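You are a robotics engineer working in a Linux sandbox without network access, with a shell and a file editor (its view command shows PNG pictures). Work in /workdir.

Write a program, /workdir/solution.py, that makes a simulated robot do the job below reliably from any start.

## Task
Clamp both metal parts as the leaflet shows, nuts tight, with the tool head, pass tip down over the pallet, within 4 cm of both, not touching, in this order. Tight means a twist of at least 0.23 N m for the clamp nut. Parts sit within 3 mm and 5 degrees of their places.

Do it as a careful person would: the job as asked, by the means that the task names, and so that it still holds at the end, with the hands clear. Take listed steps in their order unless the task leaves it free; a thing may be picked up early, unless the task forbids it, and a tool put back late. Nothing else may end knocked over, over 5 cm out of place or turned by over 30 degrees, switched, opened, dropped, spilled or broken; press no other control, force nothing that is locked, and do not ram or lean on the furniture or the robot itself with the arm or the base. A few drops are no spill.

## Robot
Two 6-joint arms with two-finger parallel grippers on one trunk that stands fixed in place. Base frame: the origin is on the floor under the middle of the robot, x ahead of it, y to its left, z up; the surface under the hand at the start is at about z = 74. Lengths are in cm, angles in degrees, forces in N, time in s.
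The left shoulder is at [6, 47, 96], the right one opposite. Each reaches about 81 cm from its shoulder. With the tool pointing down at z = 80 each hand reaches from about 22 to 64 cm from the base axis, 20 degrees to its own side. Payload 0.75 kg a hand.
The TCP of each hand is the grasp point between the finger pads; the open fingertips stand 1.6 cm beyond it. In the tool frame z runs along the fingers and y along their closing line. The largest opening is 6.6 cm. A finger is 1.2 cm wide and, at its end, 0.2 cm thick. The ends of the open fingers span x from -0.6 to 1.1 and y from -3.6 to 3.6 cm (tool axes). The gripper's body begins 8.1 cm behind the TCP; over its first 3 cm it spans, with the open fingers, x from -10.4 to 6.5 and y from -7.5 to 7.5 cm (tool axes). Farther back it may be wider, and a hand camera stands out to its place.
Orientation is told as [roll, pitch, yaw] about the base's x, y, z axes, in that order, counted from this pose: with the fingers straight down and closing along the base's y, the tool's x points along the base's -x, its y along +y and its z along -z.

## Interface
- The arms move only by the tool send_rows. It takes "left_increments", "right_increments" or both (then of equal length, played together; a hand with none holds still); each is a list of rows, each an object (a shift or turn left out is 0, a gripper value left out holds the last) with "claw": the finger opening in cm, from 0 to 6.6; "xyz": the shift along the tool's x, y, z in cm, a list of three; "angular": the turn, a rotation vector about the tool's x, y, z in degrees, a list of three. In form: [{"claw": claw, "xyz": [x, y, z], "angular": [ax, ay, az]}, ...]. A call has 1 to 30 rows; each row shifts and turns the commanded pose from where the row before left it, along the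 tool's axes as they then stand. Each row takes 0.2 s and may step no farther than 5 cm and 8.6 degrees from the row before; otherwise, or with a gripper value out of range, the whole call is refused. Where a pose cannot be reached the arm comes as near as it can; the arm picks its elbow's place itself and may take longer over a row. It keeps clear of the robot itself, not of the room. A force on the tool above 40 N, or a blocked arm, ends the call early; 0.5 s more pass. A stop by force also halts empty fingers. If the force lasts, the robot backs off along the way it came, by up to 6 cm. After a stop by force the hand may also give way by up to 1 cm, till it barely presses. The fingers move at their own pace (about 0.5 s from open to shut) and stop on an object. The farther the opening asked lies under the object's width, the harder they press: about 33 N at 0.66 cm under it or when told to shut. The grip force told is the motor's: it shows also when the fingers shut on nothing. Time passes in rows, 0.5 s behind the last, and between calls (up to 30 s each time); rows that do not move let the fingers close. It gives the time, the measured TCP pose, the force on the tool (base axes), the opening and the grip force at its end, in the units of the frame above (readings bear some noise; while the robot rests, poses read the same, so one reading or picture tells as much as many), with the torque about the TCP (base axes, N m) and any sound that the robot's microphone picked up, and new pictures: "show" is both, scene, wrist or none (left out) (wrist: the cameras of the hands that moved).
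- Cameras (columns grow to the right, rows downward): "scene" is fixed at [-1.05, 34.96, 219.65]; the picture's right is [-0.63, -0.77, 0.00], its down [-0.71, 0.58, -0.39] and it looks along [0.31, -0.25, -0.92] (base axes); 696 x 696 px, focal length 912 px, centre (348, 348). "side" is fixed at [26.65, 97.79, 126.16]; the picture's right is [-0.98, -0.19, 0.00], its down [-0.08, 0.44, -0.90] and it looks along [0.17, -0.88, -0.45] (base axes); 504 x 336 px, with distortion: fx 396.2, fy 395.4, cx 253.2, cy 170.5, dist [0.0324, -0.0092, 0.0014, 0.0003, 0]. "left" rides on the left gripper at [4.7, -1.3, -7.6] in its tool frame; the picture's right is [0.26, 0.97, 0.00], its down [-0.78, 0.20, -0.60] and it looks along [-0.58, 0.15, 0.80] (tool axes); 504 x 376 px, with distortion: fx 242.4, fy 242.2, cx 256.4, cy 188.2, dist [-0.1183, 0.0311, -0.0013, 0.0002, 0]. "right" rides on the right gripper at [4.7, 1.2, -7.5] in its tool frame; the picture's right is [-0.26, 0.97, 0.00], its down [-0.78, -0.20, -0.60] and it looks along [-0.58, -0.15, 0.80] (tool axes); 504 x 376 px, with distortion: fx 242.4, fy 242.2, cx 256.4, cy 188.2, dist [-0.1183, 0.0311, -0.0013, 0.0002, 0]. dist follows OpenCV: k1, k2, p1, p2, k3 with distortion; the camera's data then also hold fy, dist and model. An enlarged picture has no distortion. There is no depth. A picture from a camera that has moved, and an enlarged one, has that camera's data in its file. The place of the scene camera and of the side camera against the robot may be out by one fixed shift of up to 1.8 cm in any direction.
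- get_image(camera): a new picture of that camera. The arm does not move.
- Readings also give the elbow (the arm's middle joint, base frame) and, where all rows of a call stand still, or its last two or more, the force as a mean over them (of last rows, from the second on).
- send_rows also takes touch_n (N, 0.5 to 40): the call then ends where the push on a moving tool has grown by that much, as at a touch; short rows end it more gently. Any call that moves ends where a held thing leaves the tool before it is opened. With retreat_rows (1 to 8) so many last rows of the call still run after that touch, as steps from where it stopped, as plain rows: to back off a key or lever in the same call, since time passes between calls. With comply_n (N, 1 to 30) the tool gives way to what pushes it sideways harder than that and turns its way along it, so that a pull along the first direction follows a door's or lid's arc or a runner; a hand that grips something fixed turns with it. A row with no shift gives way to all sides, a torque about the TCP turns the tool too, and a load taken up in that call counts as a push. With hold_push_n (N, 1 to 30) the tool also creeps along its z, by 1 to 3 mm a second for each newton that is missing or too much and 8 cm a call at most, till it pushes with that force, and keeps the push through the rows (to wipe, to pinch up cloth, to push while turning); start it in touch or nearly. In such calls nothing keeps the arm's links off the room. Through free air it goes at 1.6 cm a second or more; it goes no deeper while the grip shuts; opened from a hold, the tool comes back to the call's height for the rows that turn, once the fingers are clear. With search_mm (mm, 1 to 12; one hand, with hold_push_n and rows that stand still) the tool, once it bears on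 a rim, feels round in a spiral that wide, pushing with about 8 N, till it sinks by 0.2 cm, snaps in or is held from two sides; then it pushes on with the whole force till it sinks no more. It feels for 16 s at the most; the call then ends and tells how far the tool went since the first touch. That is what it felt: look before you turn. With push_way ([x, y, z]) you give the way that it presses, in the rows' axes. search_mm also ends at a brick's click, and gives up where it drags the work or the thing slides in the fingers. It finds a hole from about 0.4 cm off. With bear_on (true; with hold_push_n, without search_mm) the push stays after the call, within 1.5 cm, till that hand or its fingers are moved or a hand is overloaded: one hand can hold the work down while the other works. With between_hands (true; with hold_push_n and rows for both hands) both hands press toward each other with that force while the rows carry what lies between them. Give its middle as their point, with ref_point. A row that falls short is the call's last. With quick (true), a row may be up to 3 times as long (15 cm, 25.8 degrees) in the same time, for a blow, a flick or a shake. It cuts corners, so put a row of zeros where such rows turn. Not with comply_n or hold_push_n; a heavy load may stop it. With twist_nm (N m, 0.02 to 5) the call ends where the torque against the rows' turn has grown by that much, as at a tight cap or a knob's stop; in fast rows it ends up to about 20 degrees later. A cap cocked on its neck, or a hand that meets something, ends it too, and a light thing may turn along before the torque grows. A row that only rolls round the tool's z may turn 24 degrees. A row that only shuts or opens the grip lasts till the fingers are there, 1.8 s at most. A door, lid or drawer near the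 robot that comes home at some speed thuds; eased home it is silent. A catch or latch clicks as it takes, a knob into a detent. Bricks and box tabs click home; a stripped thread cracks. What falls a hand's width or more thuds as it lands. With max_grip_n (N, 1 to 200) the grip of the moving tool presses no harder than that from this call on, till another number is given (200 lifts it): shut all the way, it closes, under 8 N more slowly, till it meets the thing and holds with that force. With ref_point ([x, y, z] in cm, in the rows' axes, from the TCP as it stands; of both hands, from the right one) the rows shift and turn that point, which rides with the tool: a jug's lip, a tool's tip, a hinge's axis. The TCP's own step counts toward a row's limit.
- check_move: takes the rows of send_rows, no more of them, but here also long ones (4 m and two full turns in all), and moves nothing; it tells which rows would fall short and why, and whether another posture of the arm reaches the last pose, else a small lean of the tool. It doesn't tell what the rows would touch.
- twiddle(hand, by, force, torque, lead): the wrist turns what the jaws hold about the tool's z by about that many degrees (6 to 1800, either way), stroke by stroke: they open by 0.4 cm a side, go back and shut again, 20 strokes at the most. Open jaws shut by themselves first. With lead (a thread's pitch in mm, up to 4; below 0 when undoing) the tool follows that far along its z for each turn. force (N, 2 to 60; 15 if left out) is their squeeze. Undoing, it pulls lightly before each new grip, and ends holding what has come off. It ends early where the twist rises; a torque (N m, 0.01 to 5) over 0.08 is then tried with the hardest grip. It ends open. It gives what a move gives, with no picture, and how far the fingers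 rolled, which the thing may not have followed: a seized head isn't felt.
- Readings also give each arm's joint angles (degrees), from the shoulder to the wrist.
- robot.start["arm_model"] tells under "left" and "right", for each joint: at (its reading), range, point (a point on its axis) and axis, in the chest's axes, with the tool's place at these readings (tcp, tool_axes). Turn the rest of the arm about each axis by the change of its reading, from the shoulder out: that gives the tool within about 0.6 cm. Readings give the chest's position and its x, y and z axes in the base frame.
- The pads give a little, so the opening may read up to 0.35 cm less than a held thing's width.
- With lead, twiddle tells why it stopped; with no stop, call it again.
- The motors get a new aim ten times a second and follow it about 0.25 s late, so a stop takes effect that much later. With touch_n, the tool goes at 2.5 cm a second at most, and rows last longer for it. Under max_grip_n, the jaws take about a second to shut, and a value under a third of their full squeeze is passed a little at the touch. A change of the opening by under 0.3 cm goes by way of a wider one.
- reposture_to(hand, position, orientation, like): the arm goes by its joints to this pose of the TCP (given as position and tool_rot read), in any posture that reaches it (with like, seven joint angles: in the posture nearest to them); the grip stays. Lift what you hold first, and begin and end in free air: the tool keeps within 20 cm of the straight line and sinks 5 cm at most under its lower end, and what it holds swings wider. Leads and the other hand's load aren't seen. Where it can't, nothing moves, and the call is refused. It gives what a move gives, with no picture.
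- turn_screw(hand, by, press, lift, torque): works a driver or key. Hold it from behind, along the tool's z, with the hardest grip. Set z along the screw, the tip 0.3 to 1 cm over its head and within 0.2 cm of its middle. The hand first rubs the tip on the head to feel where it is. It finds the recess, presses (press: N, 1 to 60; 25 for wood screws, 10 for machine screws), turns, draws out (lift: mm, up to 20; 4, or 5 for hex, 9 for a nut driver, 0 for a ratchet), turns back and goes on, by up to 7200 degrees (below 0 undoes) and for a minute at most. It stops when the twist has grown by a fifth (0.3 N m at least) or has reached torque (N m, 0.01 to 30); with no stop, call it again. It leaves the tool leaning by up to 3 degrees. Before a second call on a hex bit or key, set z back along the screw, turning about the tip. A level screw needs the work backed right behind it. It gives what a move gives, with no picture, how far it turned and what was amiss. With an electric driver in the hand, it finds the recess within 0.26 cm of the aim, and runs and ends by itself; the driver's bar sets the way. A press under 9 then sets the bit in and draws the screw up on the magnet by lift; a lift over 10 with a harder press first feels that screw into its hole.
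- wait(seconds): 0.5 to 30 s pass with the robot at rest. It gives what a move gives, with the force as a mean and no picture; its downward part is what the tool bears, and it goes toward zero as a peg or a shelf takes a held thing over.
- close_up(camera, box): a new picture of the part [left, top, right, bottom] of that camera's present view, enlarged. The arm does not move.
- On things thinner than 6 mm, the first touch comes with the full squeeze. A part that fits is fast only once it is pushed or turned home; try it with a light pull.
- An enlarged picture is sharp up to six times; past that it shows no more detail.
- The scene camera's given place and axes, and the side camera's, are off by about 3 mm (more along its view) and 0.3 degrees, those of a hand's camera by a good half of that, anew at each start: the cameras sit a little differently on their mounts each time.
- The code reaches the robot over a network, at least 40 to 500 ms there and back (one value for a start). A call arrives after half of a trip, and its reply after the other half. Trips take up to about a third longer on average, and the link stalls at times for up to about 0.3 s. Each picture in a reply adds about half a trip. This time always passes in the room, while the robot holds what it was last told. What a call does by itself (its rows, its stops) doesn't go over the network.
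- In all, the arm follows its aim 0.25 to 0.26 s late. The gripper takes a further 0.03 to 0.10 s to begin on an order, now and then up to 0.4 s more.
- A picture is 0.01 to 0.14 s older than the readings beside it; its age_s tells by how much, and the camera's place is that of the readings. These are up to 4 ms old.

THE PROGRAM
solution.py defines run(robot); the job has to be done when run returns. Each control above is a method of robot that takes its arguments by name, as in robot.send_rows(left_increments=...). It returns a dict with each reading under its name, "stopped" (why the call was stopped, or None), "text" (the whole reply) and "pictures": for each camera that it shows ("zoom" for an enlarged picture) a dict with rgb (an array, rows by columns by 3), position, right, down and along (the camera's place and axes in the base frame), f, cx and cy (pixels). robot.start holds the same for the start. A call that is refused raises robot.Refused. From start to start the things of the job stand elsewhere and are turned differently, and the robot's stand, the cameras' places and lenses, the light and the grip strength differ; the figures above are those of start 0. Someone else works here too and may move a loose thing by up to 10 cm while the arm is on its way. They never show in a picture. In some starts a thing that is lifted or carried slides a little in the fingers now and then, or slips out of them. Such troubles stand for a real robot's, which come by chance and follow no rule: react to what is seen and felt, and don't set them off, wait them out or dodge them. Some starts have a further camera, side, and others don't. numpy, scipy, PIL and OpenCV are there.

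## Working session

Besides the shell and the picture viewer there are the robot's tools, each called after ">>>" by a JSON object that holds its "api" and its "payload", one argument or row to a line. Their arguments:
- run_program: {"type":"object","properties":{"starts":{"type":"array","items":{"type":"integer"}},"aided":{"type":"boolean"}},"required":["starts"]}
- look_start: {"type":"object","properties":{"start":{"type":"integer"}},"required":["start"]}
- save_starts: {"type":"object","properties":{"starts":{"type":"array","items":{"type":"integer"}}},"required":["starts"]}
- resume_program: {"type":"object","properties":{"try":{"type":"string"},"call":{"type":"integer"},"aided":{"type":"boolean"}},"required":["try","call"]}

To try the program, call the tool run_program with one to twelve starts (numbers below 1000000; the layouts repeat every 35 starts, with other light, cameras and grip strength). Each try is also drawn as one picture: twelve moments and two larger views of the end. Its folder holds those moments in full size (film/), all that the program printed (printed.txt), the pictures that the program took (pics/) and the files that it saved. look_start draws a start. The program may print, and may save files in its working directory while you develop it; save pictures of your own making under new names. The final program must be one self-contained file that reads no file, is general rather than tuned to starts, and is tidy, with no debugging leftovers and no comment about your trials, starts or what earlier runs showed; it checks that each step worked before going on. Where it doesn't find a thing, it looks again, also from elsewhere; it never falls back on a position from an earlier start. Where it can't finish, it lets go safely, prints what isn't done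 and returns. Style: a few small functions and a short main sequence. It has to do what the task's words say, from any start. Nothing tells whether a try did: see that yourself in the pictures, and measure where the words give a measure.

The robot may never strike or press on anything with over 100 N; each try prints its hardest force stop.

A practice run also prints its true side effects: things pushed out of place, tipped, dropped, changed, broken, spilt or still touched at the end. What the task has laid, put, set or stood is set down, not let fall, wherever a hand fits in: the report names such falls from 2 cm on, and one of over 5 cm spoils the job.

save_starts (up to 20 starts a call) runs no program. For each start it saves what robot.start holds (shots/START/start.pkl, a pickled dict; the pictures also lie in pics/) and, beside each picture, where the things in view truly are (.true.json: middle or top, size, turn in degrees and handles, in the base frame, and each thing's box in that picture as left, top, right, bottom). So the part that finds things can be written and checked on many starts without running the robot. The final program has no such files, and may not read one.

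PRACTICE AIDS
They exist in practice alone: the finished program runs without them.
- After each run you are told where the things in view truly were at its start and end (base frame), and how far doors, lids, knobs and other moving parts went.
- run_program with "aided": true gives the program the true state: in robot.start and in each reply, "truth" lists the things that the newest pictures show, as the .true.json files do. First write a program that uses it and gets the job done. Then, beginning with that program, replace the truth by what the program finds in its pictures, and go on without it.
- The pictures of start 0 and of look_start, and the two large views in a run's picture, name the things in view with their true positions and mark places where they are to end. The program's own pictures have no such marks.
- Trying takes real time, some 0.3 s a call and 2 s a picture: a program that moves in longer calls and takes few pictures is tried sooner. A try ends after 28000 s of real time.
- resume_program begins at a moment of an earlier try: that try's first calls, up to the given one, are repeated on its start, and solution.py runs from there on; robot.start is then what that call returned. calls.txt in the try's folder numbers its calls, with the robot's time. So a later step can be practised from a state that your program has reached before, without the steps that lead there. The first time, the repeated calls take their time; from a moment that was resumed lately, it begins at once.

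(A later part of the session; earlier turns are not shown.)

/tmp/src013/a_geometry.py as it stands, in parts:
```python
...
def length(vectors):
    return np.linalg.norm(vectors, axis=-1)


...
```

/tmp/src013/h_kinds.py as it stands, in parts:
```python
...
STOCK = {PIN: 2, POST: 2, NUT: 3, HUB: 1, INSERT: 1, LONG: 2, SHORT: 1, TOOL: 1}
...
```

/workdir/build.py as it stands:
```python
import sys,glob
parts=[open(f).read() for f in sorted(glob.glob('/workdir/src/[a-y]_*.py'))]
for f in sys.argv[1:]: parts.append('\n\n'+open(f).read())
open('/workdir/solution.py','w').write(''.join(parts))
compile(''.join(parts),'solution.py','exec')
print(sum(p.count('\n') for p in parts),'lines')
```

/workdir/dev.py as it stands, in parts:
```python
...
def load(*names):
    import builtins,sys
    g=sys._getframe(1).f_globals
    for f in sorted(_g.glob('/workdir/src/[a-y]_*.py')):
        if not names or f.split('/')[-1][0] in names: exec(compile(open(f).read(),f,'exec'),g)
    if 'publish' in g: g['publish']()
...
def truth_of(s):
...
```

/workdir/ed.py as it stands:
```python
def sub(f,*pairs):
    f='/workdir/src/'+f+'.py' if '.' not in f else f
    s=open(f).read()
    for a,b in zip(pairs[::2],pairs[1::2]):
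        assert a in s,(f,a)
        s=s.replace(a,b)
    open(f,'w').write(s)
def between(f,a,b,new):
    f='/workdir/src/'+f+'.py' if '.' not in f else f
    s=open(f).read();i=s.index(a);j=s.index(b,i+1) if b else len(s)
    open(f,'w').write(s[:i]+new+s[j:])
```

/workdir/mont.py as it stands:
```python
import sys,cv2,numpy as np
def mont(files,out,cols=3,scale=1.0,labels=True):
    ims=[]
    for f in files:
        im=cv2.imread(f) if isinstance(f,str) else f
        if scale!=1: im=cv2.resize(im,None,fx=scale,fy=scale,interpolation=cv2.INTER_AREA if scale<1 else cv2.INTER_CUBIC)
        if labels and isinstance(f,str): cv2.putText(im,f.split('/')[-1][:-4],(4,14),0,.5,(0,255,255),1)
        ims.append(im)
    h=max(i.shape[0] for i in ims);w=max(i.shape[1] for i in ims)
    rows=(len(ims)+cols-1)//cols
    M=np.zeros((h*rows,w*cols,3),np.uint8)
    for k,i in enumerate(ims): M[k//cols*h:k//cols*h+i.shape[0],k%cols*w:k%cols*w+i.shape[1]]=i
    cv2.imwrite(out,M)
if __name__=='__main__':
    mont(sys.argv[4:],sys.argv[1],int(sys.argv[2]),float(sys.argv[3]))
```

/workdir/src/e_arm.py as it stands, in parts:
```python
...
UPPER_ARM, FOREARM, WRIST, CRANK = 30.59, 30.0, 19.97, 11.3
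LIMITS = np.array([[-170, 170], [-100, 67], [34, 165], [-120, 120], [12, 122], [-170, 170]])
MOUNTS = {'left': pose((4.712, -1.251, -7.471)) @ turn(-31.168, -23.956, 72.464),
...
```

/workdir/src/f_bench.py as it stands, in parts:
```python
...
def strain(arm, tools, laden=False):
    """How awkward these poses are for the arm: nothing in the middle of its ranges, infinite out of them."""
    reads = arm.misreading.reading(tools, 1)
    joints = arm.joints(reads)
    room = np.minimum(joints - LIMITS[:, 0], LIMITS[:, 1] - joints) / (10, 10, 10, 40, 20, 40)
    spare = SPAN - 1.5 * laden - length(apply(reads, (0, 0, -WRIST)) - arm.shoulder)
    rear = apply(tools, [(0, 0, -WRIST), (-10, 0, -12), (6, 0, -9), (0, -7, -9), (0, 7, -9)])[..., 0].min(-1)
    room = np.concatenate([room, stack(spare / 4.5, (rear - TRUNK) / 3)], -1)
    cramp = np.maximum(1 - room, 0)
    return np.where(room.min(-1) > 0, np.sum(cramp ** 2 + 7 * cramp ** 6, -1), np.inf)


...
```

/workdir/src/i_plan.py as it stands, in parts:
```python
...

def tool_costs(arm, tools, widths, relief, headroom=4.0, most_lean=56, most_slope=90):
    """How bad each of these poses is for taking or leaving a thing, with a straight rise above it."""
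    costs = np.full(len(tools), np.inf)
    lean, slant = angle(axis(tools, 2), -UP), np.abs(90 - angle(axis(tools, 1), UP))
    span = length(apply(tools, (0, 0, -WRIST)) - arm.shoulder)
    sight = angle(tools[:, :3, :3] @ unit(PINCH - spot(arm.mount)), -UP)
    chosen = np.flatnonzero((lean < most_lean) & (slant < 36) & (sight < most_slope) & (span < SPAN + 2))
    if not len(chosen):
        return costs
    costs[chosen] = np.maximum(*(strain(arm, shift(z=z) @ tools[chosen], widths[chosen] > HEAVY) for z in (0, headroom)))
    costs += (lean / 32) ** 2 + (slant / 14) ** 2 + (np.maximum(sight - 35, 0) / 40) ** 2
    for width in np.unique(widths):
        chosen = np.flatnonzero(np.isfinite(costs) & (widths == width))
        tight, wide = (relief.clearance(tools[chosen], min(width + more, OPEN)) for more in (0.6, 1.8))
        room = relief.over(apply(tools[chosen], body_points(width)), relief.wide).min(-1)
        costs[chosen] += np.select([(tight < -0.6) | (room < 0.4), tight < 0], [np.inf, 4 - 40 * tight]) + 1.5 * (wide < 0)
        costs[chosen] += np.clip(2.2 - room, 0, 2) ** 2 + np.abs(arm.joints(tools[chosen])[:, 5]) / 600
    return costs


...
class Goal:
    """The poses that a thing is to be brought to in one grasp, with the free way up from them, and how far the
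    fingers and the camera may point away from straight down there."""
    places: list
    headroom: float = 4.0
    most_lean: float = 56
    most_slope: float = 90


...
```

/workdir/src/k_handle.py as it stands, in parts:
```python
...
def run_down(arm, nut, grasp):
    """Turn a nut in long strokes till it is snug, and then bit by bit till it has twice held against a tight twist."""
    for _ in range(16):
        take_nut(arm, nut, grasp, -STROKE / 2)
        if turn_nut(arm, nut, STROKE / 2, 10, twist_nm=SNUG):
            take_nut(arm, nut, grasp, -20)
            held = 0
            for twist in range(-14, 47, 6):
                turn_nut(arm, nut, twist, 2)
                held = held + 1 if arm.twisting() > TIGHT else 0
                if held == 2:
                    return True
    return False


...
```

```bash
cd /workdir; cat > /tmp/x.py <<'E'
from dev import *
load()
st=pickle.load(open('shots/0/start.pkl','rb'))
print([j['range'] for j in st['arm_model']['left']['joints']] if 'joints' in st['arm_model']['left'] else st['arm_model']['left'])
out=[]
for s in range(20):
    for o in truth_of(s):
        if o['name'] in [k.name for k in STOCK]:
            c=np.array(o['centre']);r=min(length(c[:2]-(6,47)),length(c[:2]-(6,-47)))
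            out.append((round(r,1),s,o['name'],o['centre'],o['tilt']))
for o in sorted(out)[::-1][:16]: print(o)
print()
for o in sorted(out)[:5]: print(o)
print(sorted(o[3][0] for o in out)[:10])
E
python3 - < /tmp/x.py; grep -A12 "PLAN dowel" runs/013_start17/log.txt | cut -c1-150 | sed -n 14,40p
```

```text
{'at': [51.33, 14.18, 0.0, 80.41, -0.02, 86.2, 51.26], 'range': [[-175.0, 175.0], [-104.0, 70.0], [0.0, 0.0], [2.0, 178.0], [-175.0, 175.0], [-105.0, 126.0], [-175.0, 175.0]], 'point': [[6.0, 47.0, -4.8], [6.0, 47.0, 0.0], [6.0, 47.0, 0.0], [14.2, 36.75, 27.63], [26.66, 21.19, 26.03], [32.89, 13.41, 25.22], [32.8, 13.52, 14.75]], 'axis': [[0.0, 0.0, -1.0], [0.7808, 0.6248, 0.0], [0.0, 0.0, 0.0], [0.7808, 0.6248, 0.0], [-0.6228, 0.7782, 0.08], [0.7808, 0.6248, 0.0003], [0.0084, -0.0109, 0.9999]], 'slides': [False, False, False, False, False, False, False], 'tcp': [32.73, 13.62, 5.25], 'tool_axes': [[-1.0, 0.0005, 0.0076], [0.0005, 0.9999, 0.0109], [-0.0076, 0.0109, -0.9999]]}
(np.float64(72.7), 17, 'dowel pin', [62.2, 0.9, 75.3], 0)
(np.float64(71.3), 19, 'dowel pin', [61.6, 2.3, 75.3], 0)
(np.float64(70.6), 9, 'heel post', [72.6, 23.5, 75.3], 0)
(np.float64(69.5), 19, 'hub blank', [71.2, 22.8, 75.9], 0)
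(np.float64(69.5), 14, 'clamp nut', [68.2, -16.0, 75.3], 0)
(np.float64(68.8), 18, 'dowel pin', [62.3, 7.5, 75.3], 0)
(np.float64(68.3), 12, 'heel post', [55.6, 0.1, 75.3], 0)
(np.float64(67.9), 17, 'hub blank', [71.9, 30.6, 75.9], 0)
(np.float64(67.5), 6, 'heel post', [59.9, 6.4, 75.3], 0)
(np.float64(67.0), 9, 'tool head', [61.9, -10.0, 76.1], 79)
(np.float64(66.0), 7, 'tool head', [61.4, -11.1, 76.3], 90)
(np.float64(66.0), 7, 'dowel pin', [54.9, 2.6, 75.3], 0)
(np.float64(65.8), 4, 'tool head', [55.7, 3.9, 76.1], 79)
(np.float64(65.5), 13, 'clamp nut', [68.0, -25.8, 75.3], 0)
(np.float64(65.1), 17, 'clamp nut', [64.4, -18.2, 75.3], 0)
(np.float64(65.1), 10, 'long strap', [58.0, -7.8, 74.6], 0)

(np.float64(23.0), 4, 'dowel pin', [28.6, 42.7, 76.1], 0)
(np.float64(23.0), 8, 'dowel pin', [27.3, 38.4, 76.1], 0)
(np.float64(23.3), 14, 'heel post', [29.2, 44.9, 76.1], 0)
(np.float64(24.8), 11, 'clamp nut', [29.4, -38.9, 75.3], 0)
(np.float64(25.4), 0, 'short strap', [31.4, -46.0, 74.6], 0)
[26.6, 27.3, 28.3, 28.6, 28.6, 28.7, 28.7, 28.7, 28.8, 29.2]
--
[175 196s] PLAN dowel pin [62.27  1.15 75.30] 0.81 inf left 89.90 None
[175 196s] TROUBLE no hand gets at the dowel pin
[177 198s] survey [62.27  1.15 74.00]  #94
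[178 198s] blob [62.78  0.82 74.00] 0.58 dowel pin [62.20  1.28 75.30] 0.80 #95
[178 198s] PLAN dowel pin [62.20  1.28 75.30] 0.80 28.25 left 45.07 None
[180 201s] thing dowel pin 0.74 112 [ 0.14 -0.05 -0.19] [0.23 0.71 0.02] #96
[182 203s] thing dowel pin 0.70 107 [-0.01 -0.01 -0.04] [0.23 0.40 0.01] #97
[186 208s] settled [-0.02 -0.01 -0.10] [ 0.03 -0.24 -0.19]
[187 210s] gripped 1.06 1.20 32.90
[189 212s] held dowel pin 0.65 0.65 75 [-0.03 -0.01 -0.09] [ 0.19 -1.35 -0.18] #98
[191 215s] held dowel pin 0.66 0.66 77 [0.02 0.01 0.02] [-0.04  0.21  0.04] #99
[192 215s] pallet left 0.74 338 [0.37 0.27 0.01] [-0.21 -0.40  0.50] #100
[194 217s] held dowel pin 0.67 0.67 77 [-0.01  0.00  0.01] [ 0.01 -0.23 -0.01] #101
[195 217s] pallet left 0.68 161 [ 0.09 -0.04 -0.04] [ 0.13 -0.14  0.34] #102
[195 217s] lined [-0.07  0.22  2.92] [ 0.33 -0.14 -0.06]
[197 219s] held dowel pin 0.70 0.69 77 [ 0.00 -0.00  0.00] [ 0.01  0.07 -0.01] #103
[198 219s] pallet left 0.71 142 [0.00 0.02 0.02] [-0.02  0.03  0.06] #104
```

```bash
cd /workdir; python3 - <<'E'
from ed import *
sub('e_arm',"[[-170, 170], [-100, 67], [34, 165], [-120, 120], [12, 122], [-170, 170]]","[[-170, 170], [-100, 69.2], [34, 165], [-120, 120], [10, 122], [-171, 171]]")
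sub('f_bench',"/ (10, 10, 10, 40, 20, 40)","/ (10, 12, 10, 40, 22, 40)")
sub('i_plan',"most_lean=56,","most_lean=63,","most_lean: float = 56","most_lean: float = 63","most_slope=90","most_slope=100","most_slope: float = 90","most_slope: float = 100")
sub('k_handle',"STROKE / 2, 10, twist_nm","STROKE / 2, 11, twist_nm")
E
python3 build.py exp/main.py; (QUICK=1 python3 mock.py 17 > /tmp/m17.txt 2>&1 &) ; QUICK=1 python3 mock.py 0 2>&1 | tail -25; sleep 20; tail -22 /tmp/m17.txt; for s in 0 17; do grep -E "TROUBLE|FAILED|Trace|Error|CENTRE|TIP|HOME|MISSED|turning|cpu" /tmp/mock$s/log.txt | cut -c1-150; done
```

```text
2297 lines
time 1191 [('dowel p', -2.8, -0.0, 1.6), ('dowel p', -8.8, -0.0, 1.6), ('tread i', -6.0, -0.0, 3.0), ('hub bla', 7.8, -0.1, 3.0), ('heel po', -16.8, -0.1, 1.8), ('heel po', 16.7, -0.0, 1.8), ('long st', -13.7, -0.1, 4.4), ('long st', 13.7, 0.0, 4.7), ('short s', 2.1, -0.0, 4.7), ('clamp n', 13.7, -0.0, 5.6), ('clamp n', 2.1, -0.0, 5.6), ('clamp n', -13.8, -0.1, 5.6), ('tool he', 33.3, 21.7, 0.6)]
time 1178 [('dowel p', -3.0, -0.1, 1.6), ('dowel p', -8.8, -0.0, 1.6), ('tread i', -5.8, 0.0, 3.0), ('hub bla', 7.9, -0.1, 3.0), ('heel po', 16.7, -0.0, 1.8), ('heel po', -16.7, 0.0, 1.8), ('long st', -13.7, 0.1, 4.5), ('long st', 13.7, 0.2, 4.6), ('short s', 2.1, -0.0, 4.7), ('clamp n', 13.7, -0.1, 5.6), ('clamp n', -13.7, -0.1, 5.6), ('clamp n', 2.1, -0.0, 5.6), ('tool he', 21.2, 8.6, 2.6)]
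[315 396s] CENTRE 0.02
[354 440s] CENTRE -0.03
[393 482s] CENTRE -0.00
[454 552s] turning left 0.00 [-37.37  31.11  88.64   0.28  59.95  -0.51] [43.25 18.54 83.55]
[538 702s] turning left 3.00 [-50.03  51.36  50.92   0.35  74.47  -0.58] [43.10  2.78 83.51]
[624 869s] turning right 0.00 [45.80 44.28 64.71 -1.58 70.92 -0.32] [43.05 -8.86 83.55]
[724 1074s] TIP [ 0.00 -0.00  0.14] 0.24
[737 1088s] TIP [-0.00 -0.01  0.00] 0.38
[754 1126s] HOME [-30.38  11.40   1.66] 169.03
[784 1191s] cpu 67.75
[143 216s] TROUBLE the hub blank is not where it was
[365 510s] CENTRE -0.01
[405 559s] CENTRE -0.02
[449 641s] CENTRE 0.01
[485 683s] turning left 0.00 [-38.99  43.70  66.22   3.83  72.96  -1.28] [47.54 15.03 83.55]
[569 832s] turning right 15.00 [47.36 53.25 50.16 -2.32 59.96 -0.79] [48.69 -0.91 83.33]
[652 979s] turning right 0.00 [38.75 47.89 58.29 -2.53 72.21 -0.39] [ 49.85 -12.27  83.55]
[725 1128s] TIP [0.01 0.01 0.19] 0.12
[739 1156s] TIP [ 0.00 -0.01  0.15] 0.07
[753 1174s] HOME [-0.02 -0.03  0.04] 0.30
[754 1178s] cpu 72.12
```

>>> {"api": "run_program", "payload": {
  "starts": [2,4,6,8,10,11,13,14,18,19]
}}

```text
start 2: the program ran to its end; ended at 1597 s after 974 calls; force stops 16, the hardest at 40 N; side effects: none; picture: runs/014_start2/film.png
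truly, at the start (base frame, cm): pallet middle [34.0, 9.5, 77.8], turned 91.0 degrees; dowel pin middle [42.0, 41.3, 76.1], turned -121.0 degrees; dowel pin middle [54.8, 25.5, 75.3], turned -115.0 degrees; tread insert middle [56.5, 55.0, 76.3], turned 87.0 degrees; hub blank middle [40.9, 60.4, 75.9], turned 39.0 degrees; heel post middle [47.3, 44.1, 76.1], turned 159.0 degrees; heel post middle [31.0, 39.4, 76.1], turned -9.0 degrees; long strap middle [59.6, -19.8, 74.6], turned -20.0 degrees; long strap middle [28.7, -34.6, 75.1], turned 112.0 degrees; short strap middle [47.2, -4.0, 74.6], turned -34.0 degrees; clamp nut middle [38.8, -25.5, 76.1], turned 12.0 degrees; clamp nut middle [43.3, -18.3, 76.1], turned -87.0 degrees; clamp nut middle [35.4, -36.2, 75.3], turned -68.0 degrees; tool head middle [36.6, -42.5, 76.1], turned 131.0 degrees; clamp board middle [38.5, -22.5, 77.3], turned -90.0 degrees; leaflet middle [68.0, 13.3, 87.3], turned -92.0 degrees
truly, at the end (base frame, cm): pallet middle [34.0, 9.5, 77.8], turned 91.0 degrees; dowel pin middle [34.1, 0.7, 76.9], turned -168.0 degrees; dowel pin middle [34.0, 6.7, 76.9], turned -82.0 degrees; tread insert middle [34.0, 3.7, 78.9], turned -89.0 degrees; hub blank middle [34.0, 17.4, 78.9], turned -20.0 degrees; heel post middle [34.2, -7.2, 77.1], turned -109.0 degrees; heel post middle [33.9, 26.2, 77.1], turned 98.0 degrees; long strap middle [33.9, 23.9, 79.0], turned -90.0 degrees; long strap middle [34.1, -4.9, 79.0], turned 90.0 degrees; short strap middle [33.9, 11.7, 79.0], turned -90.0 degrees; clamp nut middle [34.1, -4.2, 80.9], turned -46.0 degrees; clamp nut middle [33.9, 23.2, 80.9], turned 54.0 degrees; clamp nut middle [34.0, 11.6, 80.9], turned 139.0 degrees; tool head middle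 [35.3, -41.3, 76.1], turned 133.0 degrees; workpiece board middle [38.5, 42.5, 75.0], turned -90.0 degrees; clamp board middle [38.5, -22.5, 77.3], turned -90.0 degrees

start 4: the program ran to its end; ended at 1636 s after 1024 calls; force stops 21, the hardest at 40 N; side effects: none; picture: runs/014_start4/film.png
truly, at the start (base frame, cm): pallet middle [44.1, 3.9, 77.8], turned -88.0 degrees; dowel pin middle [28.6, 42.7, 76.1], turned 166.0 degrees; dowel pin middle [34.1, 24.1, 75.3], turned 31.0 degrees; tread insert middle [39.8, 46.8, 76.7], turned -106.0 degrees; hub blank middle [70.5, 39.4, 75.9], turned -172.0 degrees; heel post middle [57.5, 16.6, 75.3], turned -68.0 degrees; heel post middle [35.3, 31.8, 76.1], turned 34.0 degrees; long strap middle [62.0, -25.2, 74.6], turned -162.0 degrees; long strap middle [29.7, -6.0, 74.6], turned 144.0 degrees; short strap middle [50.4, -38.3, 75.4], turned 119.0 degrees; clamp nut middle [43.4, -35.8, 76.1], turned 8.0 degrees; clamp nut middle [57.5, -36.9, 76.1], turned -17.0 degrees; clamp nut middle [60.8, -16.2, 75.3], turned 99.0 degrees; tool head middle [55.7, 3.9, 76.1], turned 171.0 degrees; workpiece board middle [41.9, 36.9, 75.0], turned -92.0 degrees; clamp board middle [42.5, -31.0, 77.3], turned -86.0 degrees
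truly, at the end (base frame, cm): pallet middle [44.0, 3.9, 77.8], turned -88.0 degrees; dowel pin middle [43.9, 6.7, 76.9], turned 126.0 degrees; dowel pin middle [43.7, 12.7, 76.9], turned 36.0 degrees; tread insert middle [43.9, 9.6, 78.9], turned 92.0 degrees; hub blank middle [44.4, -4.0, 78.9], turned 131.0 degrees; heel post middle [44.8, -12.7, 77.1], turned 116.0 degrees; heel post middle [43.3, 20.6, 77.1], turned 156.0 degrees; long strap middle [44.6, -10.3, 79.0], turned 92.0 degrees; long strap middle [43.5, 18.3, 79.0], turned -90.0 degrees; short strap middle [44.1, 2.0, 79.0], turned 93.0 degrees; clamp nut middle [43.4, 17.6, 80.9], turned 40.0 degrees; clamp nut middle [44.6, -9.8, 80.9], turned -16.0 degrees; clamp nut middle [44.1, 1.8, 80.9], turned 90.0 degrees; tool head middle [56.1, 3.7, 76.1], turned 160.0 degrees; workpiece board middle [41.9, 36.9, 75.0], turned -92.0 degrees; clamp board middle [42.5, -31.0, 77.3], turned -86.0 degrees

start 6: the program ran to its end; ended at 1552 s after 1042 calls; force stops 0; side effects: none; picture: runs/014_start6/film.png
truly, at the start (base frame, cm): pallet middle [44.2, -8.7, 77.8], turned -88.0 degrees; dowel pin middle [56.3, 6.8, 75.3], turned 167.0 degrees; dowel pin middle [32.4, -8.9, 75.3], turned -131.0 degrees; tread insert middle [39.9, 31.3, 76.7], turned 103.0 degrees; hub blank middle [59.1, 21.3, 76.7], turned 153.0 degrees; heel post middle [59.9, 6.4, 75.3], turned 101.0 degrees; heel post middle [44.8, 43.2, 75.3], turned 5.0 degrees; long strap middle [31.1, -33.8, 75.6], turned 102.0 degrees; long strap middle [29.5, -57.0, 74.6], turned 113.0 degrees; short strap middle [62.2, -35.8, 74.6], turned -64.0 degrees; clamp nut middle [39.5, -57.8, 75.3], turned -105.0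 degrees; clamp nut middle [51.7, -54.5, 75.3], turned 149.0 degrees; clamp nut middle [55.9, -27.1, 75.3], turned 79.0 degrees; tool head middle [56.2, -44.7, 77.1], turned -57.0 degrees; workpiece board middle [45.1, 24.7, 75.0], turned -89.0 degrees; clamp board middle [43.5, -42.5, 77.3], turned -90.0 degrees
truly, at the end (base frame, cm): pallet middle [44.2, -8.7, 77.8], turned -88.0 degrees; dowel pin middle [44.1, -5.8, 76.9], turned 148.0 degrees; dowel pin middle [43.9, 0.2, 76.9], turned -145.0 degrees; tread insert middle [44.0, -2.8, 78.9], turned -89.0 degrees; hub blank middle [44.5, -16.5, 78.9], turned 93.0 degrees; heel post middle [44.7, -25.4, 77.1], turned -108.0 degrees; heel post middle [43.7, 8.0, 77.1], turned 99.0 degrees; long strap middle [44.7, -22.9, 79.0], turned 92.0 degrees; long strap middle [43.7, 5.6, 79.0], turned -87.0 degrees; short strap middle [44.3, -10.8, 79.0], turned 92.0 degrees; clamp nut middle [44.3, -10.8, 80.9], turned -145.0 degrees; clamp nut middle [44.6, -22.4, 80.9], turned -5.0 degrees; clamp nut middle [43.8, 5.0, 80.9], turned 54.0 degrees; tool head middle [56.6, -45.3, 77.1], turned -55.0 degrees; clamp board middle [43.2, -42.5, 77.3], turned -89.0 degrees; workpiece board middle [45.1, 24.7, 75.0], turned -89.0 degrees

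start 8: the program ran to its end; ended at 1472 s after 893 calls; force stops 0; side effects: none; picture: runs/014_start8/film.png
truly, at the start (base frame, cm): pallet middle [44.2, -1.0, 77.8], turned -94.0 degrees; dowel pin middle [29.2, 24.5, 76.1], turned -86.0 degrees; dowel pin middle [27.3, 38.4, 76.1], turned 89.0 degrees; tread insert middle [41.1, 44.8, 76.5], turned -71.0 degrees; hub blank middle [41.9, 28.5, 76.7], turned -133.0 degrees; heel post middle [53.4, 44.5, 75.3], turned 40.0 degrees; heel post middle [55.6, 17.9, 75.3], turned -8.0 degrees; long strap middle [34.6, -24.2, 75.4], turned 5.0 degrees; long strap middle [39.5, -50.1, 74.6], turned -96.0 degrees; short strap middle [30.9, -5.8, 74.6], turned -86.0 degrees; clamp nut middle [49.8, -44.6, 75.3], turned -75.0 degrees; clamp nut middle [28.8, -17.5, 75.3], turned -144.0 degrees; clamp nut middle [35.4, -32.8, 76.1], turned 54.0 degrees; tool head middle [53.0, -21.9, 76.6], turned 112.0 degrees; clamp board middle [43.5, -32.5, 77.3], turned -90.0 degrees; workpiece board middle [41.6, 31.8, 75.0], turned -87.0 degrees
truly, at the end (base frame, cm): pallet middle [44.3, -1.0, 77.8], turned -94.0 degrees; dowel pin middle [44.9, 7.7, 76.9], turned -83.0 degrees; dowel pin middle [44.5, 1.7, 76.9], turned 142.0 degrees; tread insert middle [44.7, 4.7, 78.9], turned 86.0 degrees; hub blank middle [43.7, -8.9, 78.9], turned 178.0 degrees; heel post middle [45.4, 15.6, 77.1], turned -55.0 degrees; heel post middle [43.2, -17.7, 77.1], turned -42.0 degrees; long strap middle [45.3, 13.4, 79.0], turned -94.0 degrees; long strap middle [43.3, -15.4, 79.0], turned 86.0 degrees; short strap middle [44.1, -3.3, 79.0], turned -94.0 degrees; clamp nut middle [45.2, 12.6, 80.9], turned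 -17.0 degrees; clamp nut middle [44.1, -3.1, 80.9], turned -168.0 degrees; clamp nut middle [43.3, -14.7, 80.9], turned 32.0 degrees; tool head middle [53.7, -22.0, 76.6], turned 129.0 degrees; workpiece board middle [41.6, 31.8, 75.0], turned -87.0 degrees; clamp board middle [43.4, -32.2, 77.3], turned -91.0 degrees

start 10: the program ran to its end; ended at 1018 s after 808 calls; force stops 0; side effects: none; picture: runs/014_start10/film.png
truly, at the start (base frame, cm): pallet middle [41.3, -6.3, 77.8], turned -90.0 degrees; dowel pin middle [28.6, 7.6, 75.3], turned 31.0 degrees; dowel pin middle [31.9, 9.9, 75.3], turned -130.0 degrees; tread insert middle [48.7, 45.3, 75.9], turned 106.0 degrees; hub blank middle [41.7, 27.8, 76.7], turned 4.0 degrees; heel post middle [37.1, 35.4, 76.1], turned 0.0 degrees; heel post middle [61.9, 37.8, 75.3], turned -88.0 degrees; long strap middle [57.5, -31.6, 75.4], turned 180.0 degrees; long strap middle [58.0, -7.8, 74.6], turned 42.0 degrees; short strap middle [49.4, -32.2, 75.4], turned -117.0 degrees; clamp nut middle [42.6, -47.2, 76.1], turned 158.0 degrees; clamp nut middle [53.2, -38.7, 76.1], turned -95.0 degrees; clamp nut middle [57.5, -55.3, 75.3], turned -110.0 degrees; tool head middle [53.6, -12.4, 76.1], turned 27.0 degrees; workpiece board middle [43.5, 27.5, 75.0], turned -90.0 degrees; clamp board middle [43.5, -37.5, 77.3], turned -90.0 degrees
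truly, at the end (base frame, cm): pallet middle [41.3, -6.3, 77.8], turned -90.0 degrees; dowel pin middle [41.3, 2.5, 76.9], turned 34.0 degrees; dowel pin middle [41.3, -3.5, 76.9], turned -170.0 degrees; tread insert middle [41.3, -0.5, 78.9], turned -90.0 degrees; hub blank middle [41.3, -14.2, 78.9], turned -41.0 degrees; heel post middle [41.3, 10.5, 77.1], turned 170.0 degrees; heel post middle [41.2, -22.9, 77.1], turned 78.0 degrees; long strap middle [37.9, 10.4, 78.2], turned -98.0 degrees; long strap middle [41.4, 8.0, 79.0], turned -90.0 degrees; short strap middle [41.2, -8.3, 79.0], turned 91.0 degrees; clamp nut middle [42.6, -47.2, 76.1], turned 158.0 degrees; clamp nut middle [53.2, -38.7, 76.1], turned -95.0 degrees; clamp nut middle [57.5, -55.3, 75.3], turned -110.0 degrees; tool head middle [53.9, -12.2, 76.1], turned 28.0 degrees; clamp board middle [43.5, -37.5, 77.3], turned -90.0 degrees; workpiece board middle [43.5, 27.5, 75.0], turned -90.0 degrees
FAILED no long strap is to be found

start 11: the program ran to its end; ended at 2578 s after 1447 calls; force stops 77, the hardest at 40 N; side effects: none; picture: runs/014_start11/film.png
truly, at the start (base frame, cm): pallet middle [43.5, 5.0, 77.8], turned -90.0 degrees; dowel pin middle [30.9, 24.4, 75.3], turned -146.0 degrees; dowel pin middle [37.4, 35.4, 76.1], turned 77.0 degrees; tread insert middle [34.7, 47.7, 76.7], turned -78.0 degrees; hub blank middle [45.4, 51.2, 76.4], turned 53.0 degrees; heel post middle [54.2, 17.1, 75.3], turned -47.0 degrees; heel post middle [42.0, 34.3, 76.1], turned -75.0 degrees; long strap middle [39.0, -41.2, 74.6], turned -165.0 degrees; long strap middle [46.9, -19.9, 75.7], turned 82.0 degrees; short strap middle [29.9, -30.9, 75.4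], turned -77.0 degrees; clamp nut middle [52.5, -41.0, 75.3], turned 169.0 degrees; clamp nut middle [35.6, -31.5, 76.1], turned -19.0 degrees; clamp nut middle [29.4, -38.9, 75.3], turned -12.0 degrees; tool head middle [55.5, -9.8, 76.1], turned 152.0 degrees; workpiece board middle [44.7, 38.0, 75.0], turned -85.0 degrees; clamp board middle [43.5, -27.5, 77.3], turned -90.0 degrees
truly, at the end (base frame, cm): pallet middle [43.6, 5.0, 77.8], turned -90.0 degrees; dowel pin middle [43.6, 13.7, 76.9], turned -146.0 degrees; dowel pin middle [43.6, 7.7, 76.9], turned 34.0 degrees; tread insert middle [43.6, 10.7, 78.9], turned 90.0 degrees; hub blank middle [43.5, -2.9, 78.9], turned -110.0 degrees; heel post middle [43.5, -11.7, 77.1], turned 132.0 degrees; heel post middle [43.6, 21.7, 77.1], turned 30.0 degrees; long strap middle [43.6, -9.2, 79.0], turned 90.0 degrees; long strap middle [43.5, 19.3, 79.0], turned -90.0 degrees; short strap middle [43.6, 3.0, 79.0], turned -90.0 degrees; clamp nut middle [43.5, 2.9, 80.9], turned 163.0 degrees; clamp nut middle [43.6, 18.7, 80.9], turned 17.0 degrees; clamp nut middle [43.5, -8.7, 80.9], turned -48.0 degrees; tool head middle [29.8, 13.5, 76.3], turned -180.0 degrees; workpiece board middle [44.7, 38.0, 75.0], turned -85.0 degrees; clamp board middle [43.6, -27.5, 77.3], turned -90.0 degrees
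FAILED the tool head could not be brought to its place

start 13: the program ran to its end; ended at 2368 s after 1390 calls; force stops 27, the hardest at 40 N; side effects: none; picture: runs/014_start13/film.png
truly, at the start (base frame, cm): pallet middle [49.4, -0.9, 77.8], turned -94.0 degrees; dowel pin middle [55.0, 36.9, 76.1], turned 115.0 degrees; dowel pin middle [49.3, 41.9, 76.1], turned 53.0 degrees; tread insert middle [44.3, 31.6, 76.7], turned -96.0 degrees; hub blank middle [57.7, 26.4, 76.7], turned 14.0 degrees; heel post middle [33.7, 38.8, 76.1], turned 59.0 degrees; heel post middle [64.7, 42.0, 75.3], turned -15.0 degrees; long strap middle [35.8, -19.1, 75.0], turned -79.0 degrees; long strap middle [45.0, -35.0, 75.5], turned -116.0 degrees; short strap middle [62.4, -16.9, 74.6], turned -85.0 degrees; clamp nut middle [36.3, -29.0, 76.1], turned 140.0 degrees; clamp nut middle [68.0, -25.8, 75.3], turned -163.0 degrees; clamp nut middle [59.7, -40.6, 76.1], turned -47.0 degrees; tool head middle [54.8, -33.5, 77.1], turned -89.0 degrees; workpiece board middle [46.5, 32.9, 75.0], turned -96.0 degrees; clamp board middle [49.6, -32.2, 77.3], turned -91.0 degrees
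truly, at the end (base frame, cm): pallet middle [49.3, -0.9, 77.8], turned -94.0 degrees; dowel pin middle [49.9, 7.8, 76.9], turned 65.0 degrees; dowel pin middle [49.5, 1.8, 76.9], turned 159.0 degrees; tread insert middle [49.8, 4.8, 78.9], turned 86.0 degrees; hub blank middle [48.8, -8.8, 78.9], turned -34.0 degrees; heel post middle [50.5, 15.7, 77.1], turned 161.0 degrees; heel post middle [48.2, -17.6, 77.1], turned 165.0 degrees; long strap middle [50.3, 13.4, 79.0], turned -95.0 degrees; long strap middle [48.2, -15.3, 79.0], turned 87.0 degrees; short strap middle [49.2, -3.1, 79.0], turned -95.0 degrees; clamp nut middle [50.3, 12.8, 80.9], turned 166.0 degrees; clamp nut middle [48.4, -14.6, 80.9], turned 89.0 degrees; clamp nut middle [49.2, -3.0, 80.9], turned -53.0 degrees; tool head middle [54.7, -34.5, 77.1], turned 92.0 degrees; workpiece board middle [46.5, 32.9, 75.0], turned -96.0 degrees; clamp board middle [50.2, -32.4, 77.3], turned -90.0 degrees

start 14: the program ran to its end; ended at 1806 s after 1056 calls; force stops 30, the hardest at 40 N; side effects: none; picture: runs/014_start14/film.png
truly, at the start (base frame, cm): pallet middle [45.2, 10.2, 77.8], turned -87.0 degrees; dowel pin middle [59.2, 33.1, 75.3], turned -147.0 degrees; dowel pin middle [56.1, 19.6, 75.3], turned -90.0 degrees; tread insert middle [58.4, 40.4, 76.7], turned -174.0 degrees; hub blank middle [65.6, 51.9, 75.9], turned 129.0 degrees; heel post middle [56.5, 25.6, 75.3], turned 178.0 degrees; heel post middle [29.2, 44.9, 76.1], turned 38.0 degrees; long strap middle [30.4, 15.2, 74.6], turned 146.0 degrees; long strap middle [38.5, -32.4, 75.3], turned 120.0 degrees; short strap middle [43.0, -14.9, 75.4], turned -114.0 degrees; clamp nut middle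 [68.2, -16.0, 75.3], turned -123.0 degrees; clamp nut middle [59.7, -24.7, 75.3], turned -87.0 degrees; clamp nut middle [33.0, -4.1, 75.3], turned 56.0 degrees; tool head middle [50.8, -14.0, 76.8], turned 113.0 degrees; workpiece board middle [43.5, 42.5, 75.0], turned -90.0 degrees
truly, at the end (base frame, cm): pallet middle [45.2, 10.2, 77.8], turned -87.0 degrees; dowel pin middle [44.8, 19.0, 76.9], turned 150.0 degrees; dowel pin middle [45.1, 13.0, 76.9], turned -99.0 degrees; tread insert middle [45.0, 16.0, 78.9], turned 93.0 degrees; hub blank middle [45.7, 2.3, 78.9], turned 56.0 degrees; heel post middle [44.3, 26.9, 77.1], turned 123.0 degrees; heel post middle [46.2, -6.5, 77.1], turned 13.0 degrees; long strap middle [44.3, 24.5, 79.0], turned -87.0 degrees; long strap middle [46.0, -4.0, 79.0], turned 93.0 degrees; short strap middle [45.4, 8.2, 79.0], turned 94.0 degrees; clamp nut middle [46.0, -3.4, 80.9], turned -108.0 degrees; clamp nut middle [45.3, 8.1, 80.9], turned -127.0 degrees; clamp nut middle [44.4, 23.9, 80.9], turned 57.0 degrees; tool head middle [38.7, -5.3, 90.9], turned 169.0 degrees; clamp board middle [42.1, -22.5, 77.3], turned -93.0 degrees; workpiece board middle [43.5, 42.5, 75.0], turned -90.0 degrees
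FAILED the right arm is stopped on its way
ERR Failed('the right arm is stopped on its way')

start 18: the program ran to its end; ended at 2003 s after 1248 calls; force stops 13, the hardest at 49 N; side effects: none; picture: runs/014_start18/film.png
truly, at the start (base frame, cm): pallet middle [48.5, 0.0, 77.8], turned -90.0 degrees; dowel pin middle [35.0, 12.3, 75.3], turned 130.0 degrees; dowel pin middle [62.3, 7.5, 75.3], turned -133.0 degrees; tread insert middle [42.8, 42.4, 76.7], turned 35.0 degrees; hub blank middle [48.3, 30.0, 76.7], turned 165.0 degrees; heel post middle [66.1, 29.1, 75.3], turned -78.0 degrees; heel post middle [32.4, 21.9, 75.3], turned 109.0 degrees; long strap middle [37.6, -35.5, 75.4], turned -133.0 degrees; long strap middle [68.9, -33.1, 74.6], turned -25.0 degrees; short strap middle [34.8, -11.1, 74.6], turned 84.0 degrees; clamp nut middle [60.7, -40.8, 76.1], turned -97.0 degrees; clamp nut middle [34.0, -18.9, 75.3], turned -158.0 degrees; clamp nut middle [60.4, -14.8, 75.3], turned 159.0 degrees; tool head middle [53.4, -27.3, 77.1], turned 151.0 degrees; workpiece board middle [48.5, 32.5, 75.0], turned -90.0 degrees; clamp board middle [47.6, -33.9, 77.3], turned -84.0 degrees
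truly, at the end (base frame, cm): pallet middle [48.6, 0.0, 77.8], turned -90.0 degrees; dowel pin middle [48.6, 8.8, 76.9], turned 105.0 degrees; dowel pin middle [48.6, 2.8, 76.9], turned -125.0 degrees; tread insert middle [48.6, 5.8, 78.9], turned 90.0 degrees; hub blank middle [48.6, -7.9, 78.9], turned 103.0 degrees; heel post middle [48.5, -16.6, 77.1], turned -94.0 degrees; heel post middle [48.6, 16.7, 77.1], turned -117.0 degrees; long strap middle [48.6, 14.5, 79.0], turned -90.0 degrees; long strap middle [48.5, -14.3, 79.0], turned 90.0 degrees; short strap middle [48.5, -2.0, 79.0], turned -89.0 degrees; clamp nut middle [48.6, -2.1, 80.9], turned -147.0 degrees; clamp nut middle [48.6, 13.7, 80.9], turned -139.0 degrees; clamp nut middle [48.6, -13.7, 80.9], turned 146.0 degrees; tool head middle [36.0, -10.0, 76.3], turned 31.0 degrees; clamp board middle [47.6, -33.9, 77.3], turned -84.0 degrees; workpiece board middle [48.5, 32.5, 75.0], turned -90.0 degrees
FAILED the tool head could not be brought to its place

start 19: the program ran to its end; ended at 1284 s after 782 calls; force stops 2, the hardest at 40 N; side effects: none; picture: runs/014_start19/film.png
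truly, at the start (base frame, cm): pallet middle [50.7, -10.2, 77.8], turned -92.0 degrees; dowel pin middle [37.7, -14.8, 75.3], turned -16.0 degrees; dowel pin middle [61.6, 2.3, 75.3], turned -111.0 degrees; tread insert middle [48.8, 18.1, 76.7], turned 88.0 degrees; hub blank middle [71.2, 22.8, 75.9], turned -11.0 degrees; heel post middle [37.4, 6.4, 75.3], turned 2.0 degrees; heel post middle [55.8, 33.6, 75.3], turned 178.0 degrees; long strap middle [38.5, -58.4, 74.6], turned 41.0 degrees; long strap middle [44.6, -33.4, 75.4], turned -10.0 degrees; short strap middle [66.3, -38.4, 75.0], turned 162.0 degrees; clamp nut middle [48.6, -55.7, 75.3], turned -68.0 degrees; clamp nut middle [33.9, -8.2, 75.3], turned 50.0 degrees; clamp nut middle [62.4, -33.0, 76.1], turned -57.0 degrees; tool head middle [64.8, -48.1, 76.3], turned 110.0 degrees; workpiece board middle [48.5, 22.5, 75.0], turned -90.0 degrees; clamp board middle [48.5, -42.5, 77.3], turned -90.0 degrees
truly, at the end (base frame, cm): pallet middle [51.1, -10.3, 77.8], turned -94.0 degrees; dowel pin middle [51.6, -1.5, 76.9], turned 28.0 degrees; dowel pin middle [51.3, -7.5, 76.9], turned -156.0 degrees; tread insert middle [51.5, -4.5, 78.9], turned 87.0 degrees; hub blank middle [50.6, -18.1, 78.9], turned -119.0 degrees; heel post middle [50.1, -26.9, 77.1], turned 5.0 degrees; heel post middle [52.1, 6.4, 77.1], turned 115.0 degrees; long strap middle [52.0, 4.1, 79.0], turned -94.0 degrees; long strap middle [50.1, -24.6, 79.0], turned 85.0 degrees; short strap middle [50.9, -12.5, 79.0], turned -92.0 degrees; clamp nut middle [48.6, -55.7, 75.3], turned -68.0 degrees; clamp nut middle [52.0, 3.4, 80.9], turned 15.0 degrees; clamp nut middle [62.4, -33.0, 76.1], turned -57.0 degrees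; tool head middle [64.8, -48.1, 76.3], turned 110.0 degrees; clamp board middle [48.5, -42.5, 77.3], turned -90.0 degrees; workpiece board middle [48.5, 22.5, 75.0], turned -90.0 degrees
FAILED a clamp nut does not come tight
```

```bash
cd /workdir; for r in runs/014_*; do echo "== $r"; grep -E "TROUBLE|FAILED|Trace|Error|CENTRE|TIP|HOME|MISSED|UNSEEN|MOVED" $r/log.txt | cut -c1-100 | sed -E 's/^\[([0-9]+) [0-9]+s\]/\1/; s/TROUBLE/T/' | head -34 | tr '\n' ';' ; echo; done
```

```text
== runs/014_start10
319 T the heel post slipped out;476 T the load slipped out;567 CENTRE 0.04;615 CENTRE -0.10;808 FAILED no long strap is to be found;
== runs/014_start11
483 CENTRE -0.04;527 CENTRE -0.11;570 CENTRE 0.09;574 T the clamp nut is not where it was;676 T the hand is stopped at a clamp nut;912 TIP [-0.18  0.12 -0.04] 0.28;916 T the right hand is stopped;948 T the right arm is stopped on its way;994 TIP [-0.05  0.14  0.07] 0.48;998 T the right hand is stopped;1028 T the right arm is stopped on its way;1057 T the right arm is stopped on its way;1083 T the right hand is stopped;1087 T aside the right hand is stopped;1115 T the right hand is stopped;1121 T aside the right arm is stopped on its way;1150 T the right hand is stopped;1172 T the right hand is stopped;1178 T aside the right arm is stopped on its way;1224 TIP [-0.06  0.20 -0.10] 0.79;1228 T the right hand is stopped;1234 T aside the right arm is stopped on its way;1240 T aside the right arm is stopped on its way;1289 TIP [-0.06 -0.03  0.15] 0.73;1293 T the right hand is stopped;1340 TIP [-0.15  0.21  1.63] 0.83;1340 T the tool head did not get over a part;1414 TIP [ 0.10  0.07 -0.09] 0.74;1418 T the right hand is stopped;1424 T aside the right arm is stopped on its way;1446 FAILED the tool head could not be brought to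 its place;
== runs/014_start13
374 T the hand does not get at the heel post;450 T the load slipped out;475 T the load slipped out;550 CENTRE -0.05;600 CENTRE -0.03;698 CENTRE -0.19;711 CENTRE 0.25;723 CENTRE -0.02;1030 T the tool head is not where it was;1060 TIP [ 0.07 -0.13  0.08] 0.35;1064 T the right hand is stopped;1110 TIP [ 0.11 -0.07 -0.06] 0.81;1114 T the right hand is stopped;1157 TIP [0.08 0.26 0.11] 0.36;1161 T the right hand is stopped;1203 TIP [ 0.03 -0.04  0.03] 0.17;1207 T the right hand is stopped;1251 TIP [ 0.03 -0.06  0.09] 0.40;1255 T the right hand is stopped;1261 T aside the right arm is stopped on its way;1306 TIP [ 0.12  0.00 -0.23] 0.79;1310 T the right hand is stopped;1358 TIP [0.15 0.05 0.00] 1.05;1373 TIP [-0.04 -0.27 -0.01] 0.72;1389 HOME [ 0.10 -0.73 -0.29] 2.22;
== runs/014_start14
248 T the hub blank is not where it was;434 CENTRE 0.07;503 CENTRE -0.04;544 MISSED;571 MISSED;599 MISSED;628 MISSED;629 T the long strap does not go in;684 CENTRE 0.05;877 T the hand does not get at the clamp nut;945 T the hand is stopped at a clamp nut;992 T the tool head is not where it was;1024 TIP [-0.16  0.08  0.03] 0.95;1026 T the right hand is stopped;1032 T aside the right arm is stopped on its way;1038 T aside the right arm is stopped on its way;1044 T aside the right arm is stopped on its way;1050 FAILED the right arm is stopped on its way;1056 Traceback (most recent call last):;
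== runs/014_start18
198 PALLET MOVED 0.32 0.81;236 PALLET MOVED 0.34 0.51;239 PALLET MOVED 0.14 0.26;497 CENTRE -0.01;546 CENTRE -0.11;599 CENTRE 0.02;774 T the hand is stopped at a clamp nut;962 T the left hand is stopped;992 T the left hand is stopped;1166 T the right hand is stopped;1180 T the left hand is stopped;1206 T the left hand is stopped;1247 FAILED the tool head could not be brought to its place;
== runs/014_start19
507 CENTRE -0.10;520 T the fingers missed the short strap;573 CENTRE 0.02;619 CENTRE -0.20;632 CENTRE 0.04;701 T the hand is stopped at a clamp nut;719 T the hand is stopped at a clamp nut;762 T the hand is stopped at a clamp nut;776 T the hand does not get at a clamp nut;780 FAILED a clamp nut does not come tight;
== runs/014_start2
403 CENTRE -0.04;451 CENTRE 0.08;521 CENTRE -0.07;837 TIP [-0.15 -0.15  0.10] 1.29;847 PALLET MOVED 0.30 0.35;850 TIP [-0.38  0.04  0.23] 3.55;852 T the right hand is stopped;858 T aside the right arm is stopped on its way;860 T aside the tool head lies badly in the hand;893 PALLET MOVED 0.40 0.49;905 TIP [-0.04 -0.07  0.15] 0.20;920 TIP [-0.03  0.13  0.08] 0.52;928 T aside the right arm is stopped on its way;948 HOME [22.59 21.63  1.59] 19.66;
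== runs/014_start4
425 CENTRE -0.12;472 CENTRE -0.12;516 CENTRE -0.05;726 T the hand is stopped at a clamp nut;880 T the left hand is stopped;912 T the left hand is stopped;918 T aside the left hand is stopped;924 T aside the left arm is stopped on its way;930 T aside the left arm is stopped on its way;958 T the tool head is not where it was;985 TIP [-0.16  0.05  0.11] 0.34;1003 TIP [-0.03  0.08 -0.15] 1.08;1023 HOME [ 0.14  0.05 -0.15] 1.97;
== runs/014_start6
492 CENTRE 0.04;535 CENTRE -0.05;579 CENTRE 0.12;591 T the load slipped out;1013 TIP [-0.01 -0.09 -0.09] 0.65;1026 TIP [-0.07 -0.03  0.06] 0.39;1041 HOME [ 0.72 -0.14 -0.25] 1.72;
== runs/014_start8
472 CENTRE -0.13;513 CENTRE 0.00;554 CENTRE 0.01;832 T the tool head is not where it was;863 TIP [ 0.05 -0.06 -0.17] 0.44;878 TIP [ 0.03 -0.25  0.06] 0.67;892 HOME [ 0.49  0.26 -0.17] 2.72;
```

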